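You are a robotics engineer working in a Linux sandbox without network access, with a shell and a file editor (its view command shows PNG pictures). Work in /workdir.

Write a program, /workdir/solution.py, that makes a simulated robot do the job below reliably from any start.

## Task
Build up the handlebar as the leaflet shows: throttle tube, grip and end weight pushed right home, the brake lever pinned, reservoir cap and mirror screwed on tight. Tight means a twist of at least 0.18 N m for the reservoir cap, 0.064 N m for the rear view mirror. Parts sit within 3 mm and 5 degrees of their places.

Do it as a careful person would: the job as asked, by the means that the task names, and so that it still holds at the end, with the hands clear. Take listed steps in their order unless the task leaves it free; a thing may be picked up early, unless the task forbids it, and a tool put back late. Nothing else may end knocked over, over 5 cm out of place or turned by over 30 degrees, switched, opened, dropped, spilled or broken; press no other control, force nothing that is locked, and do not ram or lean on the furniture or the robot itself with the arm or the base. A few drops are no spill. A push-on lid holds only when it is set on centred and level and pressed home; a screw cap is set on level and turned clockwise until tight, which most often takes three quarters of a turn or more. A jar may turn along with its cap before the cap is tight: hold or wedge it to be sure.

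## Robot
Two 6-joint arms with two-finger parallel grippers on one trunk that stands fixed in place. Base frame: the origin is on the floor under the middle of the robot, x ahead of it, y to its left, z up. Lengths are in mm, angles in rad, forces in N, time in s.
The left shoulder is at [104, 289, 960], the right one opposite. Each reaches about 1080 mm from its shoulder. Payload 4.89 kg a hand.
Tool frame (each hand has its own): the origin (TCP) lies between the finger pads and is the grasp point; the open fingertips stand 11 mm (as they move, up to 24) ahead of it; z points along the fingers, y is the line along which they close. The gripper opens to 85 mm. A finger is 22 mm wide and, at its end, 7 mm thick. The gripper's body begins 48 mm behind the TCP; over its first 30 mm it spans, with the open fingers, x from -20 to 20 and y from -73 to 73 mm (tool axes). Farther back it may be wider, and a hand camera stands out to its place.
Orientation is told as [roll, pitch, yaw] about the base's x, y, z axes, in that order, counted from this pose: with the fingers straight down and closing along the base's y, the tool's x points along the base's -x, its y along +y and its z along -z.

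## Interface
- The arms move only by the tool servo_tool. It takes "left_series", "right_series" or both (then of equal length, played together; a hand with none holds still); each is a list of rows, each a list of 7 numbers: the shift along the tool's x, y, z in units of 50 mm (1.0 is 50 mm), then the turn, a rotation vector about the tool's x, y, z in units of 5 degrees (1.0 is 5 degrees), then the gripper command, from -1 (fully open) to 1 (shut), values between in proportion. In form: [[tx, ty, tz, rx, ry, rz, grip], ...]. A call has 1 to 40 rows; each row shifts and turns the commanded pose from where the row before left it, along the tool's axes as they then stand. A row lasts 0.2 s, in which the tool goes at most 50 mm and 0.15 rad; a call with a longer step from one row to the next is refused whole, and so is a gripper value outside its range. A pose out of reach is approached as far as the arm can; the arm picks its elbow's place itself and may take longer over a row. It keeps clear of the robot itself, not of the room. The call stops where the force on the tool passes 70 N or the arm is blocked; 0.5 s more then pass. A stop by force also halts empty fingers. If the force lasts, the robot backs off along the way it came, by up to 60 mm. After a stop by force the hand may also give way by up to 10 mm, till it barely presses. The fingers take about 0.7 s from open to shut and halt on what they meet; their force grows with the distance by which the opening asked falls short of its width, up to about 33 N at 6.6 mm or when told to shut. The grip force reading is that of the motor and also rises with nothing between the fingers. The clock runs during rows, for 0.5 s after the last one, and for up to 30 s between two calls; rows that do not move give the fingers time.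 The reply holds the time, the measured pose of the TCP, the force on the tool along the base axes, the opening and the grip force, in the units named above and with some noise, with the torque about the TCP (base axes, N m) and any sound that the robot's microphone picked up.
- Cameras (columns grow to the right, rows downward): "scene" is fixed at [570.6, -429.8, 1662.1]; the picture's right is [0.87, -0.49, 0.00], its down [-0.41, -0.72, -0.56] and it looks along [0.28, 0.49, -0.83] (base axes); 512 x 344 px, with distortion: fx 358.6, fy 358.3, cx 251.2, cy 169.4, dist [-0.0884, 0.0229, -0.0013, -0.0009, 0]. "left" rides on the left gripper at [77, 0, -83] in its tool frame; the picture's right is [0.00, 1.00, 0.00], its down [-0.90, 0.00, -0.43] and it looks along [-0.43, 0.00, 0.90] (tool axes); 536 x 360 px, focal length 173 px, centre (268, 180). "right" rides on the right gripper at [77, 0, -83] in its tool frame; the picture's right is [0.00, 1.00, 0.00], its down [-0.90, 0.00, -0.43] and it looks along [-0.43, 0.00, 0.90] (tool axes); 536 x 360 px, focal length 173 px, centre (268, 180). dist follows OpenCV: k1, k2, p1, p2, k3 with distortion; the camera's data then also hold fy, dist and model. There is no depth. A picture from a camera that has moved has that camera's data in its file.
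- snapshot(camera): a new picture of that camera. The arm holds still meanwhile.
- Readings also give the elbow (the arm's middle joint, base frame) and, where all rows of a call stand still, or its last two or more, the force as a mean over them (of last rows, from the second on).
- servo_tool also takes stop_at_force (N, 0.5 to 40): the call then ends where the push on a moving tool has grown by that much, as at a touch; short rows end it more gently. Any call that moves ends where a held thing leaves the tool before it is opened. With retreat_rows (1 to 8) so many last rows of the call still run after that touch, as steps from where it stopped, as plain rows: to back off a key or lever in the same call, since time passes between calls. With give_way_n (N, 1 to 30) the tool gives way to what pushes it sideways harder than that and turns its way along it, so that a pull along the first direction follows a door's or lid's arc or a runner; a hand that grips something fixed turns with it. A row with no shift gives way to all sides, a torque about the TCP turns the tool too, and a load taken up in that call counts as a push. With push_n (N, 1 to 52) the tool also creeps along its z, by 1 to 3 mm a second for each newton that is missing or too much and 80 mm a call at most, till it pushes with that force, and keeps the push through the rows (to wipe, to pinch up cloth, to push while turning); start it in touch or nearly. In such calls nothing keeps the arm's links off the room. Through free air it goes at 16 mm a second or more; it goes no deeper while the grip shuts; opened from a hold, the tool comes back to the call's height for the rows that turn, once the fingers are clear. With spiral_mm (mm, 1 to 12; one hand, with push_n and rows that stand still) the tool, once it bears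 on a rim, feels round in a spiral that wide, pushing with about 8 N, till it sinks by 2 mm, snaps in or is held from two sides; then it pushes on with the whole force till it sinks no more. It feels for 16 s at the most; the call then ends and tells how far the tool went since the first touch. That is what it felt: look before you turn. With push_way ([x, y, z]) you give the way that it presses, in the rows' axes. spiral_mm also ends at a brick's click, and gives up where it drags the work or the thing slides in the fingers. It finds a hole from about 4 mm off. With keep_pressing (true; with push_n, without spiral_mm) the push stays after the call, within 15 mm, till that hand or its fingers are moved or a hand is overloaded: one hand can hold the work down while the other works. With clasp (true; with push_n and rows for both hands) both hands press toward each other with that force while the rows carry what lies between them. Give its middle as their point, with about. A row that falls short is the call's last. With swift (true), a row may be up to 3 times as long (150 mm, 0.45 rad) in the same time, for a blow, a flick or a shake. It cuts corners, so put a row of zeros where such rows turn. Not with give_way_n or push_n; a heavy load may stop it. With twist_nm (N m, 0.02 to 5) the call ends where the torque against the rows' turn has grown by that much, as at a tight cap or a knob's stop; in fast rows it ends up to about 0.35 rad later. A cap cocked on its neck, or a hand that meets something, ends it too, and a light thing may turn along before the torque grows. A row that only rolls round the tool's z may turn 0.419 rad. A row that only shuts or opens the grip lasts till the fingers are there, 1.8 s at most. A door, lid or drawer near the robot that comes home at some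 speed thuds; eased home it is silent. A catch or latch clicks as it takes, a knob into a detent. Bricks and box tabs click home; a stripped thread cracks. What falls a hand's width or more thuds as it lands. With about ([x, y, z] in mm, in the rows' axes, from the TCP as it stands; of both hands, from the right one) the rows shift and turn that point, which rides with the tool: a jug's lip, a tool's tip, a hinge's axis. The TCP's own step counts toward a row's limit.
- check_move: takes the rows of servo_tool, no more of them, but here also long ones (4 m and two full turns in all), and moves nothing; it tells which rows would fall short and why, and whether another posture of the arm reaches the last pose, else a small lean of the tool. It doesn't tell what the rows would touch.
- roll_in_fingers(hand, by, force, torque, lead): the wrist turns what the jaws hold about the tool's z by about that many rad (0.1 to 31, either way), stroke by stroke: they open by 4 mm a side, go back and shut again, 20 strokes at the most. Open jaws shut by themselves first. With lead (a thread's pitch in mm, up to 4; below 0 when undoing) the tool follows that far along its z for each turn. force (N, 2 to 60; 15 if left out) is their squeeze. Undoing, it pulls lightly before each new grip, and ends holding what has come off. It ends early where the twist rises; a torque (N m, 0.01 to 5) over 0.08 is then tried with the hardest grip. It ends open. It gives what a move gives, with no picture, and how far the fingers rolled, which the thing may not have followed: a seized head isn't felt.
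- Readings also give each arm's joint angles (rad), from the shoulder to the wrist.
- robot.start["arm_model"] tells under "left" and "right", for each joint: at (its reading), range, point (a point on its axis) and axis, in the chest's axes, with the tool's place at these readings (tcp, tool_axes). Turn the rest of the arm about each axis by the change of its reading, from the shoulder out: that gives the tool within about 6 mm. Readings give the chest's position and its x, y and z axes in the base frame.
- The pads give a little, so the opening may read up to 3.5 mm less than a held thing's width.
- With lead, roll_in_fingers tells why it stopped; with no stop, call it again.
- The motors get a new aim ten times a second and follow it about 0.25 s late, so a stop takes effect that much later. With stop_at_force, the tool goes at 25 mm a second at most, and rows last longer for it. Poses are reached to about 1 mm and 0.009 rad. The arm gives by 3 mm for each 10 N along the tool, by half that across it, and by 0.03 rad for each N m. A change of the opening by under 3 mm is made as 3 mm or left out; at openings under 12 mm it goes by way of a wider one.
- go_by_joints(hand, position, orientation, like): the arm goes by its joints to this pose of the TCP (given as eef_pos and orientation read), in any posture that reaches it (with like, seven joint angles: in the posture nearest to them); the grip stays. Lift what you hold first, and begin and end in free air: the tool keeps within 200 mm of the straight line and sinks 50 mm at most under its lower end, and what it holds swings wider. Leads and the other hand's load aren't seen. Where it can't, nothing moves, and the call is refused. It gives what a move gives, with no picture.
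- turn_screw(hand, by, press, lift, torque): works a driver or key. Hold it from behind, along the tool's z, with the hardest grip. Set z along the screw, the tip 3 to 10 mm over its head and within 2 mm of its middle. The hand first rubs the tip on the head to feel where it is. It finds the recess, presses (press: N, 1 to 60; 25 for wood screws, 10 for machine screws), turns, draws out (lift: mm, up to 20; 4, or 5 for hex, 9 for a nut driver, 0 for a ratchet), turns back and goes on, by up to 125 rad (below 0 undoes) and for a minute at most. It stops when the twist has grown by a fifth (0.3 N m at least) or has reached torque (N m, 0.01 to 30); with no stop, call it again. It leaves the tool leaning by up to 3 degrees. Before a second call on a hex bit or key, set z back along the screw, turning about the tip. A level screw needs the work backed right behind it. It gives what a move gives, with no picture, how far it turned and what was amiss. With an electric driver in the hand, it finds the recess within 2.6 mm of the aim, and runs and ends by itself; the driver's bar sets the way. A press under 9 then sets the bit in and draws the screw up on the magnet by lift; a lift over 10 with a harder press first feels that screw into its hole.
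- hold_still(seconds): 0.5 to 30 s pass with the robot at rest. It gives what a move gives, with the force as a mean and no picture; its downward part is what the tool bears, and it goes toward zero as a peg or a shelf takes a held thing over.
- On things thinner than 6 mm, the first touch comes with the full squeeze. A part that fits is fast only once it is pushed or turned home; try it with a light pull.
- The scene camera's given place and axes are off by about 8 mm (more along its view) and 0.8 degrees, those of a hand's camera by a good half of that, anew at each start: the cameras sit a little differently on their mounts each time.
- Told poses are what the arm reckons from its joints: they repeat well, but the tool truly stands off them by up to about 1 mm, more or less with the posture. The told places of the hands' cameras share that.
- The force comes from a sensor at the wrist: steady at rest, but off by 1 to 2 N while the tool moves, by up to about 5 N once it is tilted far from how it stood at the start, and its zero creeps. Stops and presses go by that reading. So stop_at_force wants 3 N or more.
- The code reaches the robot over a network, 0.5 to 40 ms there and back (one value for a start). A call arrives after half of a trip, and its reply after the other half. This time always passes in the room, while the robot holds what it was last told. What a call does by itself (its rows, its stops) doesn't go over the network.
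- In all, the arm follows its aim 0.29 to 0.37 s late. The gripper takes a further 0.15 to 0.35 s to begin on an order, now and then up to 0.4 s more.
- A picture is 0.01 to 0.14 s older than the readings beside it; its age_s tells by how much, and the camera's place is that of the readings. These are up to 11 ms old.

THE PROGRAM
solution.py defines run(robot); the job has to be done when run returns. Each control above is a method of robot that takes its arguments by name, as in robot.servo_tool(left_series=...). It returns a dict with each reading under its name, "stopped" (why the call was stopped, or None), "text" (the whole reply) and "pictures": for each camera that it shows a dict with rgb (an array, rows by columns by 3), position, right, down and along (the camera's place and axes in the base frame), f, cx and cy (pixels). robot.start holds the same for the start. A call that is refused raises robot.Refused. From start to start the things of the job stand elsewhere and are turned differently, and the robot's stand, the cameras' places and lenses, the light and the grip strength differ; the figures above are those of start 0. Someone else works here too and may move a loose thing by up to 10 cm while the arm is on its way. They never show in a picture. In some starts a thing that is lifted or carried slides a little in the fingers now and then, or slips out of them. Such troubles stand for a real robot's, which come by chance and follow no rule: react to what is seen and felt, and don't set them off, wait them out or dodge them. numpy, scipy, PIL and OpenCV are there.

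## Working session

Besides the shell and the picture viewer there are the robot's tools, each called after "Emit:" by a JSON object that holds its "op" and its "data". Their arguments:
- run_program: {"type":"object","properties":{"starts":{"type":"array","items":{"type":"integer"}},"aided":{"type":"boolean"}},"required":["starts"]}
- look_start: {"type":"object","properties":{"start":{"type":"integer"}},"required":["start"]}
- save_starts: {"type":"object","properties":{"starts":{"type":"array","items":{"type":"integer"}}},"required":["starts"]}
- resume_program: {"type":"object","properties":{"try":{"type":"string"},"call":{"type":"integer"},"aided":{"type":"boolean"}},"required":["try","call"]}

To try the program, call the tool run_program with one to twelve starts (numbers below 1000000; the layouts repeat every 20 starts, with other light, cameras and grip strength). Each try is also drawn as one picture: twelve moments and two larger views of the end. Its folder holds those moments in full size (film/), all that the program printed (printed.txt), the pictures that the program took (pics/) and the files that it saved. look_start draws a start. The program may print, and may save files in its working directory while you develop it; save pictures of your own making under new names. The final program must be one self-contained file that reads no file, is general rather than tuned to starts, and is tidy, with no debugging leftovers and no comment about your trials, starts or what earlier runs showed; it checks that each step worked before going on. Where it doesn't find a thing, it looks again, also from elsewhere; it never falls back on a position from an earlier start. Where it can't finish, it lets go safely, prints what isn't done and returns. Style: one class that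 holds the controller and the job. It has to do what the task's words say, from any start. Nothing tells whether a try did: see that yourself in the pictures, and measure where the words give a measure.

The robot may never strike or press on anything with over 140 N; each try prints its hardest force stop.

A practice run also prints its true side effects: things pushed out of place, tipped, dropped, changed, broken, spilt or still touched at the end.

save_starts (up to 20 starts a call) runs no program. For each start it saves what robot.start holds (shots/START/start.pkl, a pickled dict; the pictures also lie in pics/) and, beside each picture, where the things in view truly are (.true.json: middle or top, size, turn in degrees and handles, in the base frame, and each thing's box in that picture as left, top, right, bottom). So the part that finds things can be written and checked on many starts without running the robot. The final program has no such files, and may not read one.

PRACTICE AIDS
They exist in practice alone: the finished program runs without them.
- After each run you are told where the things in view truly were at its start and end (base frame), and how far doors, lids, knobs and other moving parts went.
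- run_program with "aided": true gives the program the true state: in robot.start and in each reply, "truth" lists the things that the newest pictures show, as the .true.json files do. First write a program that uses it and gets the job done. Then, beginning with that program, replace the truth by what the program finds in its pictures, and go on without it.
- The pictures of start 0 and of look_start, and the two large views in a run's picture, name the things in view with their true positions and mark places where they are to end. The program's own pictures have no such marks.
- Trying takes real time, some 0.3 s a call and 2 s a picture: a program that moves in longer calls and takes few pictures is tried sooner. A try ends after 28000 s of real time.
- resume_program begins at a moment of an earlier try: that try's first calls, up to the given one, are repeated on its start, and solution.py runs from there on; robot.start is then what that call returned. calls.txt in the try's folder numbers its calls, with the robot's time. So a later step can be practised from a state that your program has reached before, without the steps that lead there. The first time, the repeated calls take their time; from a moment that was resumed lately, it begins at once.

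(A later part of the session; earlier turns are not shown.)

```bash
cd /workdir && wc -l src/* && cat src/a_geo.py src/b_shapes.py src/c_parts.py
```

```text
  190 src/a_geo.py
  102 src/b_shapes.py
  134 src/c_parts.py
  185 src/d_motion.py
  297 src/e_vision.py
  105 src/f_plan.py
  516 src/g_job.py
    4 src/z_run.py
 1533 total
"""Builds up a motorcycle handlebar with two arms and their hand cameras.

Lengths are in mm and poses are 4 x 4 matrices. Every thing is a list of convex solids, which serve
to find it in pictures, to tell what hides it and to keep the hands clear of it.
"""
from collections import Counter, namedtuple
from contextlib import contextmanager, suppress
from functools import lru_cache
from itertools import islice, product
from types import SimpleNamespace

import cv2
import numpy as np
from scipy.ndimage import gaussian_filter1d
from scipy.spatial import ConvexHull
from scipy.spatial.transform import Rotation

X, Y, Z = np.eye(3)
Solid = namedtuple("Solid", "points planes ends sides colour middle reach")


def unit(vector):
    return np.asarray(vector, float) / np.linalg.norm(vector)


def shift(*offset):
    pose = np.eye(4)
    pose[:3, 3] = np.hstack(offset)
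    return pose


def frame(origin, z, x):
    """The pose at origin with this z axis and its x axis as near to x as can be."""
    z = unit(z)
    x = unit(x - z * np.dot(x, z))
    pose = shift(origin)
    pose[:3, :3] = np.column_stack([x, np.cross(z, x), z])
    return pose


def inverse(pose):
    return np.linalg.inv(pose)


def carry(pose, points):
    return np.asarray(points, float) @ pose[:3, :3].T + pose[:3, 3]


def angle(a, b):
    return np.degrees(np.arccos(np.clip(unit(a) @ unit(b), -1, 1)))


def turn_of(pose):
    """A pose's rotation vector in degrees."""
    return Rotation.from_matrix(pose[:3, :3]).as_rotvec(degrees=True)


def twist(turn, about=(0, 0, 0)):
    """The turn by a rotation vector in degrees."""
    pose = np.eye(4)
    pose[:3, :3] = cv2.Rodrigues(np.radians(turn, dtype=float))[0]
    pose[:3, 3] = about - pose[:3, :3] @ about
    return pose


def swing(old, new):
    """The least rotation vector that turns the one direction into the other."""
    axis = np.cross(old, new)
    return axis / (np.linalg.norm(axis) + 1e-12) * angle(old, new)


def solid(points, colour=None):
    """The convex hull of points. An edge is its two ends and the planes of the faces that meet in it."""
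    points = np.asarray(points, float)
    hull = ConvexHull(points)
    faces, corners = np.nonzero(hull.neighbors > np.arange(hull.nsimplex)[:, None])
    ends = points[hull.simplices[faces[:, None], (corners[:, None] + (1, 2)) % 3]]
    sides = hull.equations[np.column_stack([faces, hull.neighbors[faces, corners]])]
    bent = np.abs(sides[:, 0] - sides[:, 1]).max(1) > 1e-4
    middle = (points.min(0) + points.max(0)) / 2
    return Solid(points[hull.vertices], np.unique(hull.equations.round(4), axis=0), ends[bent], sides[bent], colour,
                 middle, np.linalg.norm(points - middle, axis=1).max())


def block(xs, ys, zs, colour=None):
    return solid(list(product(xs, ys, zs)), colour)


def ring(middle, axis, radius, count=32):
    across = unit(np.cross(axis, X if abs(unit(axis)[0]) < 0.9 else Y))
    turns = np.arange(count)[:, None] * 2 * np.pi / count
    return middle + radius * (np.cos(turns) * across + np.sin(turns) * np.cross(unit(axis), across))


def rod(start, end, radius, colour=None, count=32):
    axis = np.subtract(end, start)
    return solid(np.vstack([ring(start, axis, radius, count), ring(end, axis, radius, count)]), colour)


def capsule(start, end, radius, colour=None):
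    ways = np.array([unit(way) for way in product((-1, 0, 1), repeat=3) if any(way)]) * radius
    return solid(np.vstack([start + ways, end + ways]), colour)


def turned(colour, *profile):
    """A solid of revolution about z, from pairs of height and radius."""
    return solid(np.vstack([ring(Z * height, Z, radius) for height, radius in profile]), colour)


def rounded(corners, radius, axis, ends, colour=None):
    """A slab along an axis whose outline runs round circles at these corners."""
    return solid(np.vstack([ring(corner + axis * end, axis, radius, 24) for corner in corners for end in ends]), colour)


def distance(piece, points):
    """How far points (in the solid's frame) lie outside a solid at the least; below 0 inside."""
    return (points @ piece.planes[:, :3].T + piece.planes[:, 3]).max(-1)


def gap_to(pose, shape, points):
    """The least distance of some points from a shape at a pose."""
    local = carry(inverse(pose), points)
    return min(distance(piece, local).min() for piece in shape)


def entry(piece, eye, ways):
    """How far sight lines from eye (unit vectors, in the solid's frame) run till they meet a solid."""
    lengths = np.full(len(ways), np.inf)
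    along = np.maximum(ways @ (piece.middle - eye), 0)
    near = np.sum((piece.middle - eye) ** 2) - along ** 2 < piece.reach ** 2
    if near.any():
        slope = ways[near] @ piece.planes[:, :3].T
        cut = -(piece.planes[:, :3] @ eye + piece.planes[:, 3]) / np.where(slope == 0, 1e-9, slope)
        first, last = np.where(slope < 0, cut, 0).max(1), np.where(slope >= 0, cut, np.inf).min(1)
        lengths[near] = np.where(first < last, first, np.inf)
    return lengths


def sight(eye, ways, scenery, colours=None):
    """How far one sees along these lines; 0 where one would look for a colour against that same colour."""
    lengths = np.full(len(ways), 1e4)
    for pose, shape in scenery:
        local_eye, local_ways = carry(inverse(pose), eye), ways @ pose[:3, :3]
        for piece in shape:
            met = entry(piece, local_eye, local_ways)
            if colours is not None and piece.colour:
                met[np.isfinite(met) & (colours == piece.colour)] = 0
            lengths = np.minimum(lengths, met)
    return lengths


def hidden(eye, points, scenery, colours=None):
    lengths = np.linalg.norm(points - eye, axis=1)
    return sight(eye, (points - eye) / lengths[:, None], scenery, colours) < lengths - 4


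def fill(shape, spacing, depth=np.inf):
    """Points spread through the solids of a shape, down to this depth under their surface."""
    clouds = []
    for piece in shape:
        gap = max(spacing, piece.reach / 12)
        lines = [np.linspace(low, high, int((high - low) / gap) + 2)
                 for low, high in zip(piece.points.min(0), piece.points.max(0))]
        grid = np.stack(np.meshgrid(*lines), -1).reshape(-1, 3)
        outside = distance(piece, grid)
        clouds += [grid[(outside < 0.01) & (outside > -depth)], piece.points[::len(piece.points) // 24 + 1]]
    return np.vstack(clouds)


def silhouette(piece, eye, gap):
    """Points on a solid's outline as seen from eye, gap rad apart, and the outward normals there."""
    facing = piece.sides[..., :3] @ eye + piece.sides[..., 3] > 0
    starts, ends = piece.ends[facing[:, 0] != facing[:, 1]].transpose(1, 0, 2)
    normals = np.cross(starts - eye, ends - starts)
    lengths = np.linalg.norm(normals, axis=1) + 1e-9
    normals *= (np.sign(((starts - piece.middle) * normals).sum(1)) / lengths)[:, None]
    marks = np.r_[0, np.cumsum(lengths / (((starts + ends) / 2 - eye) ** 2).sum(1))]
    gap = max(gap, marks[-1] / 300)
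    spots = np.interp(np.arange(gap / 2, marks[-1], gap), marks, np.arange(len(marks)))
    edge = spots.astype(int)
    return starts[edge] + (ends - starts)[edge] * (spots - edge)[:, None], normals[edge]



def sample(image, pixels):
    """An image's values at an array of pixel places."""
    places = pixels.reshape(-1, 2).astype(np.float32)
    grid = np.resize(places, (len(places) // 1024 + 1, 1024, 2))
    values = cv2.remap(image, grid, None, cv2.INTER_LINEAR, borderMode=cv2.BORDER_REPLICATE)
    return values.reshape(-1, *image.shape[2:])[:len(places)].reshape(pixels.shape[:-1] + image.shape[2:])

# The robot. A hand's solids are given in its tool frame.
HANDS = ("left", "right")
OTHER = {"left": "right", "right": "left"}
SIDE = {"left": 1, "right": -1}
DOWN = frame((0, 0, 0), -Z, -X)
UPPER_ARM, FOREARM, ARM_OFFSET, KNUCKLE, WRIST, ARM_RADIUS = 425, 392, 134, 100, 242, 60
CAMERA = frame((77, 0, -83), (-0.4308, 0, 0.9024), Y)


def fingertip(opening):
    """How far the fingertips stand ahead of the TCP."""
    return np.sqrt(57.15 ** 2 - (opening / 2 - 5.2) ** 2) - 33.15


@lru_cache(maxsize=None)
def hand_shape(opening):
    gap, tip = opening / 2, fingertip(opening)
    crank = np.radians(39.2 - 46 * opening / 85)
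    elbow = (30.6 + 31.7 * np.cos(crank), -84 + 31.7 * np.sin(crank))

    def link(side, half, radius, *joints):
        return rounded([np.array([0, side * y, z]) for y, z in joints], radius, X, (-half, half), "black")

    pieces = []
    for side in (-1, 1):
        pieces += [block((-11, 11), (side * gap, side * (gap + 7.5)), (tip - 38, tip), "black"),
                   block((-7, 7), (side * (gap + 4), side * (gap + 11)), (tip - 42, tip - 5), "black"),
                   link(side, 13.5, 6, (gap + 7.7, tip - 44.5), (gap + 25.7, tip - 51)),
                   link(side, 19.5, 6, (13.2, -78), (gap + 7.7, tip - 44.5)),
                   link(side, 13.5, 7, (gap + 25.7, tip - 51), elbow, (30.6, -84))]
    palm = solid([*product((-19, 19), (-20, 20), (-49,)), *product((-26, 26), (-42, 42), (-78, -104))], "black")
    return pieces + [palm, rod(Z * -102, Z * -200, 39, count=12), block((-58, -30), (-19, 19), (-118, -80)),
                     block((36, 96), (-15, 15), (-116, -81))]


@lru_cache(maxsize=None)
def hand_points(opening):
    return fill(hand_shape(opening), 7, depth=4)


# The jig has its origin on the board under the bar, which points to -y; the board has it in the middle of its top.
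# A part has its origin at its leading end, and its z points back along the way that it goes on.
BAR = Z * 80
PIVOT = np.array([40, 50.3, 80])
RESERVOIR = np.array([43.8, 110.2, 0])
BOSS = np.array([0, 74, 0])
LEVER_LINE = [np.array([x, y, 0]) for x, y in ((6.5, -10), (12.4, -23.4), (21.6, -59.5), (20, -109.6), (26, -143.2))]
SHAPES = {
    "board": [block((-165, 165), (-360, 360), (-14, 0), "wood")],
    "holders": [rod((125, -110, 0), (125, -110, 23.3), 7.7, "brown", 12), rod((125, 290, 0), (125, 290, 27.5), 13.5, "brown", 12),
                block((-128, -102), (-120, -106), (0, 7), "brown"), block((-128, -102), (-79, -73), (0, 17), "brown"),
                *(block((-116, -74), (y - 3, y + 3), (0, 23), "brown") for y in (187, 264)),
                *(block((-113, -77), (y - 3, y + 3), (0, 22), "brown") for y in (-298, -217)),
                *(block((82, 132), (y - 3, y + 3), (0, 11.5), "brown") for y in (-267, -177))],
    "bench": [block((-215, 700), (-1000, 1000), (-100, -14))],
    "leaflet": [solid([*product((-96, 96), (-210, 210), (0,)), (0, -210, 265), (0, 210, 265)], "white")],
    "jig": [rounded([np.array([x, y, 0]) for x in (-40, 70) for y in (-32, 162)], 8.2, Z, (0.7, 9.1), "blue"),
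            block((-16.3, 16.3), (136.5, 165.5), (9, 96), "blue"),
            rod(BAR + Y * -117.8, BAR + Y * 167, 11, "steel"),
            rod(BAR + Y * 11, BAR + Y * 42.7, 21, "black"),
            block((-6.4, 6.4), (19.5, 33.7), (100, 106), "red"),
            block((-25, -19), (20.5, 33), (74.5, 84), "yellow"),
            rod(BAR + Y * 63, BAR + Y * 85, 16.5, "black"),
            rod(BOSS + Z * 90, BOSS + Z * 113, 9, "black"),
            block((25.6, 53), (23.8, 62), (71, 75.3), "black"),
            block((25.8, 53), (37.2, 62.4), (84.6, 89.4), "black"),
            block((10, 44), (63, 83), (72, 88), "black"),
            rod((40, 62, 80), (40, 128, 80), 11.2, "black"),
            rod(RESERVOIR + Z * 88, RESERVOIR + Z * 116.2, 21.2, "white")],
    "tube": [turned("white", (5.5, 13), (125, 13)), turned("white", (0, 17), (5.5, 17))],
    "grip": [turned("black", (4, 17.5), (118.3, 17.5)), turned("black", (0, 21.3), (4, 21.3))],
    "weight": [turned("red", (34, 14.8), (56, 14.8), (60, 12)), turned("steel", (0.5, 7.2), (2.5, 8.5), (34, 8.5))],
    "lever": [*(rounded(ends, 5.65, Z, (-4.1, 4.1), "steel") for ends in zip(LEVER_LINE, LEVER_LINE[1:])),
              block((-11, 11), (-11, 11), (-4.1, 4.1), "steel"), capsule(LEVER_LINE[-1], LEVER_LINE[-1], 8.5, "steel")],
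    "pin": [turned("yellow", (21, 6.1), (31.7, 6.1)), turned("yellow", (0, 2), (0.6, 2.6), (21, 2.6))],
    "diaphragm": [turned("black", (9, 19.7), (11.6, 19.7)), turned("black", (0, 15), (2, 17), (9, 17))],
    "plate": [turned("yellow", (8, 18.8), (11.2, 18.8)), turned("yellow", (0, 12), (8, 12))],
    "cap": [turned("black", (0.5, 23.5), (2.5, 25), (16.5, 25), (17.6, 24))],
    "mirror": [rounded([np.array([0, y, z]) for y in (-19, 29) for z in (128.6, 137)], 23.8, X, (-7.8, 7.8), "black"),
               turned("black", (30, 4), (85, 4)), rod((0, 0, 85), (0, 4, 106), 4, "black"),
               turned("steel", (0, 4.5), (11, 4.5)), turned("steel", (11, 7), (30, 7))],
}

# Colours as logarithms against the board's wood: red over green, blue over green, and the range of green.
COLOURS = {"wood": (0, 0, -0.7, 0.3), "bench": (-0.38, 0.15, -0.9, 0.2), "blue": (-0.36, 0.5, -1.5, -0.05),
           "steel": (-0.15, 0.29, -0.6, 0.8), "black": (-0.11, 0.27, -3, -0.6), "white": (-0.12, 0.2, -0.3, 0.9),
           "red": (0.95, 0.12, -1.9, -0.2), "yellow": (0, -0.72, -0.9, 0.65), "brown": (0.2, -0.27, -2.4, -0.3)}


def colour_maps(rgb, wood):
    """How well each pixel fits each colour, from 0 to 1, given how the board's wood looks in this picture."""
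    seen = np.log(rgb + np.float32(20))
    misfits = {}
    for name, (red, blue, darkest, brightest) in COLOURS.items():
        green = np.clip(np.arange(256), wood[1] * np.exp(darkest), wood[1] * np.exp(brightest))
        shades = np.minimum(green[:, None] * wood / wood[1] * np.exp([red, 0, blue]), 255)
        off = seen - np.log(shades + 20).astype(np.float32)[rgb[..., 1].astype(int)]
        spread = np.hypot((0.06, 0.09), np.multiply((red, blue), 0.17)).astype(np.float32)
        misfits[name] = np.sum(((off[..., ::2] - off[..., 1:2]) / spread) ** 2, -1) + (off[..., 1] / 0.2) ** 2
    least = np.minimum(np.min(list(misfits.values()), 0), 12)
    return {name: 1 / (1 + np.maximum(misfit - least, 0) ** 2 / 9) for name, misfit in misfits.items()}


@lru_cache(maxsize=None)
def cloud(name):
    return fill(SHAPES[name], 6)


@lru_cache(maxsize=None)
def mounted(name):
    """A part's solids at its place, in the jig's frame."""
    return [solid(carry(PARTS[name].home, piece.points), piece.colour) for piece in SHAPES[name]]


def lowest(name, pose):
    return min(carry(pose, piece.points)[:, 2].min() for piece in SHAPES[name])


@lru_cache(maxsize=None)
def landmarks(name):
    """The middle of a thing's first solid and, by colour, points inside it (weight above 0) and round it (below 0)."""
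    shape = [piece for piece in SHAPES[name] if piece.colour]
    size = np.ptp(cloud(name), axis=0).max()
    skin = 5 + size / 40
    points = np.random.default_rng(0).uniform(cloud(name).min(0) - 2 * skin, cloud(name).max(0) + 2 * skin, (40000, 3))
    gaps = np.array([distance(piece, points) for piece in shape])
    marks = {piece.colour: [] for piece in shape}
    for piece, gap in zip(shape, gaps):
        count = round(60 * piece.reach / sum(other.reach for other in shape))
        for chosen, weight in ((gap < 0, 1 / 60), ((gaps.min(0) > skin / 2) & (gap < skin * 1.5), -1 / 60)):
            marks[piece.colour] += [(*point, weight) for point in points[chosen][:count]]
    return shape[0].middle, {colour: np.array(rows) for colour, rows in marks.items()}


# pose: the tool's, in the part's frame. opening, squeeze, width: the fingers before, as told and as read in the hold.
Grasp = namedtuple("Grasp", "cost pose opening squeeze width")


def grasps(spot, down, alongs, fingers, insets, leans, cost=0, edge=10):
    """Grasps whose pads close on spot, each of the insets behind their ends, with the hand leaning either way.

    The more it leans and the larger edge is, the nearer to the pads' lower corner the spot comes.
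    """
    return [Grasp(cost + abs(lean) / 2 + 15 * first + 10 * second, frame(spot, down, along) @ twist(Y * lean)
                  @ shift(np.clip(edge * np.sin(np.radians(lean)), -7.3, 7.3), 0, inset - fingertip(fingers[2])), *fingers)
            for (first, along), (second, inset) in product(enumerate(alongs), enumerate(insets))
            for lean in sorted({*leans, *np.negative(leans)})]


# home: its place on the jig. ready: where it waits to go in, from home. short: how far from home it may be let go.
# holder: its place on the board. pace: mm a row when it is carried. watch: the way from which the other hand looks on.
Part = namedtuple("Part", "home ready short holder pace watch grasps")
BLADE = unit(LEVER_LINE[1] - LEVER_LINE[2])
# A squeezed rubber grip does not go on, so it is taken by the wall of its rear end, with the camera looking along it.
BY_THE_WALL = [grasp for grasp in grasps((0, 13.2, 118.3), -Z, (X, -X), (19, 0, 6), (7,), (45,), edge=5.7)
               if grasp.pose[2, 0] < 0]
PARTS = {
    "tube": Part(frame((0, 10, 80), -Y, Z), Y * -143, 0, frame((-95, -195.5, 28), -Y, Z), 25, (-1, 0.4, 0.6),
                 grasps(Z * 65, -X, (-Z, Z), (44, 0, 26), (14, 10), (0, 20, 35))),
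    "grip": Part(frame((0, 3.7, 80), -Y, Z), Y * -134, 40, frame((-95, 289.5, 32), -Y, Z), 25, (-1, 0.4, 0.6), BY_THE_WALL),
    "weight": Part(frame((0, -84.6, 80), -Y, Z), Y * -49, 0, frame((-115, -66, 22), -Y, Z), 25, (-1, 0.4, 0.6),
                   grasps(Z * 46, -X, (-Z, Z), (46, 0, 30), (11,), (0, 20, 35))),
    "lever": Part(shift(PIVOT), np.array([2, -30, 12]), 0, shift(95, -166, 16), 25, (-0.3, 0.8, 0.8),
                  grasps((18.2, -46, 0), -Z, (BLADE, -BLADE), (26, 0, 11), (9, 3), (0, 15, 30, 45))),
    "pin": Part(shift(PIVOT - Z * 11), Z * 32, 11, None, 25, None,
                grasps(Z * 27, -Z, (X,), (22, 0, 13), (5,), (0, 20, 35))
                + grasps(Z * 26, -X, (Z, -Z), (22, 0, 13), (3.6,), (0, 15, 25, 35, 45, 52), edge=30)),
    "diaphragm": Part(shift(RESERVOIR + Z * 107), Z * 27, 8, None, 25, None,
                      grasps(Z * 6, -Z, (X,), (0, 10.5, 11), (3,), (0, 8, 15))),
    "plate": Part(shift(RESERVOIR + Z * 111.5), Z * 25, 6, None, 25, None,
                  grasps(Z * 9.5, -Z, (X,), (50, 0, 38), (4.5, 3), (0, 12, 25))),
    "cap": Part(shift(RESERVOIR + Z * 107.5), Z * 28, 4.5, None, 25, None,
                grasps(Z * 10, -Z, (X,), (63, 0, 50), (5.5,), (0, 12, 25))),
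    "mirror": Part(shift(BOSS + Z * 102), Z * 24, 4, shift(125, 290, 1), 25, None,
                   grasps(Z * 128, -Z, (Y, -Y), (40, 0, 16), (17,), (0, 10, 20, 30))),
}
# The push with which a part is fed in, and how far from home it must then be at the most.
ENTRY = {"tube": (6, 115), "grip": (6, 105), "weight": (6, 22), "pin": (4, 13.5), "diaphragm": (12, 5.5), "plate": (4, 8.5), "cap": (4, 7),
         "mirror": (4, 7)}
# Grasps that serve only to move a part to a better place.
MAKESHIFT = {"grip": grasps((19.3, 0, 2), -X, (Y, -Y), (16, 0, 4), (2,), (0,), 20),
             "pin": grasps(Z * 26, -X, (Z, -Z), (17, 0, 13), (2.4,), (0, 15, 25, 35), 50, 30)
             + grasps(Z * 15.8, -X, (Y, -Y), (41, 0, 32), (3.6,), (0, 15, 25, 30), 60, 30)
             + grasps(Z * 11, -X, (Z, -Z), (15, 0, 6), (2.4,), (15, 25, 32), 80, 30)}
# Grasps from which the other hand can take over a part that lies the wrong way up.
PASSING = {"lever": [grasp for down in ring(X * 0, Y, 1, 8)
                     for grasp in grasps((20.8, -88, 0), down, (Y, -Y), (26, 0, 10), (3.5,), (0, 30))],
           "diaphragm": grasps(Z * 3, Z, (X,), (47, 31, 32), (4,), (0, 25)),
           "plate": grasps(Z * 3, Z, (X,), (36, 0, 24), (3.5,), (0, 25)),
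           "cap": grasps(Z * 4, Z, (X,), (63, 0, 50), (4,), (0, 25)),
           "mirror": [grasp for down in ring(X * 0, Z, 1, 8)
                      for grasp in grasps(Z * 72, down, (Z, -Z), (24, 0, 9.5), (4,), (0, 25))]}
# Grasps for a part that sits on the bar and has to be pushed on.
PUSHING = {"grip": grasps(Z * 57, -X, (-Z, Z), (50, 0, 33), (15,), (0, 15))}
ROUND = {"tube", "grip", "weight", "pin", "diaphragm", "plate", "cap"}
SLID, SCREWED = {"tube", "grip", "weight"}, {"cap", "mirror"}

# How far a pose is likely to be off before a fit: three shifts, then three turns in degrees.
FLAT, ASKEW = (10, 10, 0.7, 0.3, 0.3, 15), (10, 10, 5, 10, 10, 15)
FIRM, HELD, OFFERED = (0.7, 0.7, 0.7, 0.5, 0.7, 0.5), (6, 1.5, 6, 2, 8, 3), (3, 3, 3, 3, 3, 3)
ON_BAR, IN_JAWS, IN_BORE = (2, 6, 2, 3, 3, 3), (3, 6, 0.1, 0.3, 0.2, 3), (0.5, 0.5, 6, 0.5, 0.5, 6)
STEADY, DRIFT = (2, 2, 1, 0.1, 0.1, 1), (2, 2, 1.5, 0.15, 0.15, 0.15)
# How a thing may rest: its turn from upright, the height over the board's top that bears it, the yaws to try.
BENCH, BENCH_EDGE = -14, -215
LEVELS = (0, BENCH, 9)
UPRIGHT, LYING = np.eye(4), twist(X * 90)
UPSIDE_DOWN = [(twist(X * 180), level, 1, FLAT) for level in LEVELS]
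DISC_RESTS = [*((UPRIGHT, level, 1, FLAT) for level in LEVELS),
              *((twist(X * lean), level, 12, ASKEW) for lean in (20, 50) for level in (0, BENCH))]
RESTS = {"mirror": [(UPRIGHT, 1, 24, (10, 10, 2, 2, 2, 15)),
                    *((twist(Y * lean), level, 48, ASKEW) for lean in (90, -90) for level in (0, BENCH))],
         **{name: [(LYING, level, 36, ASKEW) for level in LEVELS] for name in ("tube", "grip", "weight")},
         "lever": [(UPRIGHT, 8, 90, FLAT),
                   *((turn, level, 90, ASKEW) for turn in (UPRIGHT, twist(Y * 180)) for level in (0, BENCH))],
         "cap": DISC_RESTS, "diaphragm": DISC_RESTS + UPSIDE_DOWN, "plate": DISC_RESTS + UPSIDE_DOWN,
         "pin": [*((UPRIGHT, level, 1, FLAT) for level in LEVELS),
                 *((LYING, level, 18, (10, 10, 0.7, 1.5, 1.5, 15)) for level in LEVELS)]}
FAINT, FOUND, SURE = 0.12, 0.35, 0.5


def placed(name, pose, slack=ASKEW, hand=None):
    """A thing at a pose, in the base frame or, once it has a hand, in that hand's tool frame."""
    return SimpleNamespace(name=name, pose=pose, middle=cloud(name).mean(0), hand=hand, slack=slack)


def turns(name, pose):
    """The poses in which a part looks as it does in this one."""
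    if name not in ROUND:
        return [pose]
    level = frame(pose[:3, 3], pose[:3, 2], Z if abs(pose[2, 2]) < 0.97 else X)
    return [level @ twist(Z * roll) for roll in range(0, 360, 10)]


STANDOFF, LIFT = 55, Z * 40
SIDESTEPS = ((0, 0), (-60, 0), (-150, 0), (50, 0), (0, 50), (0, -50))
```

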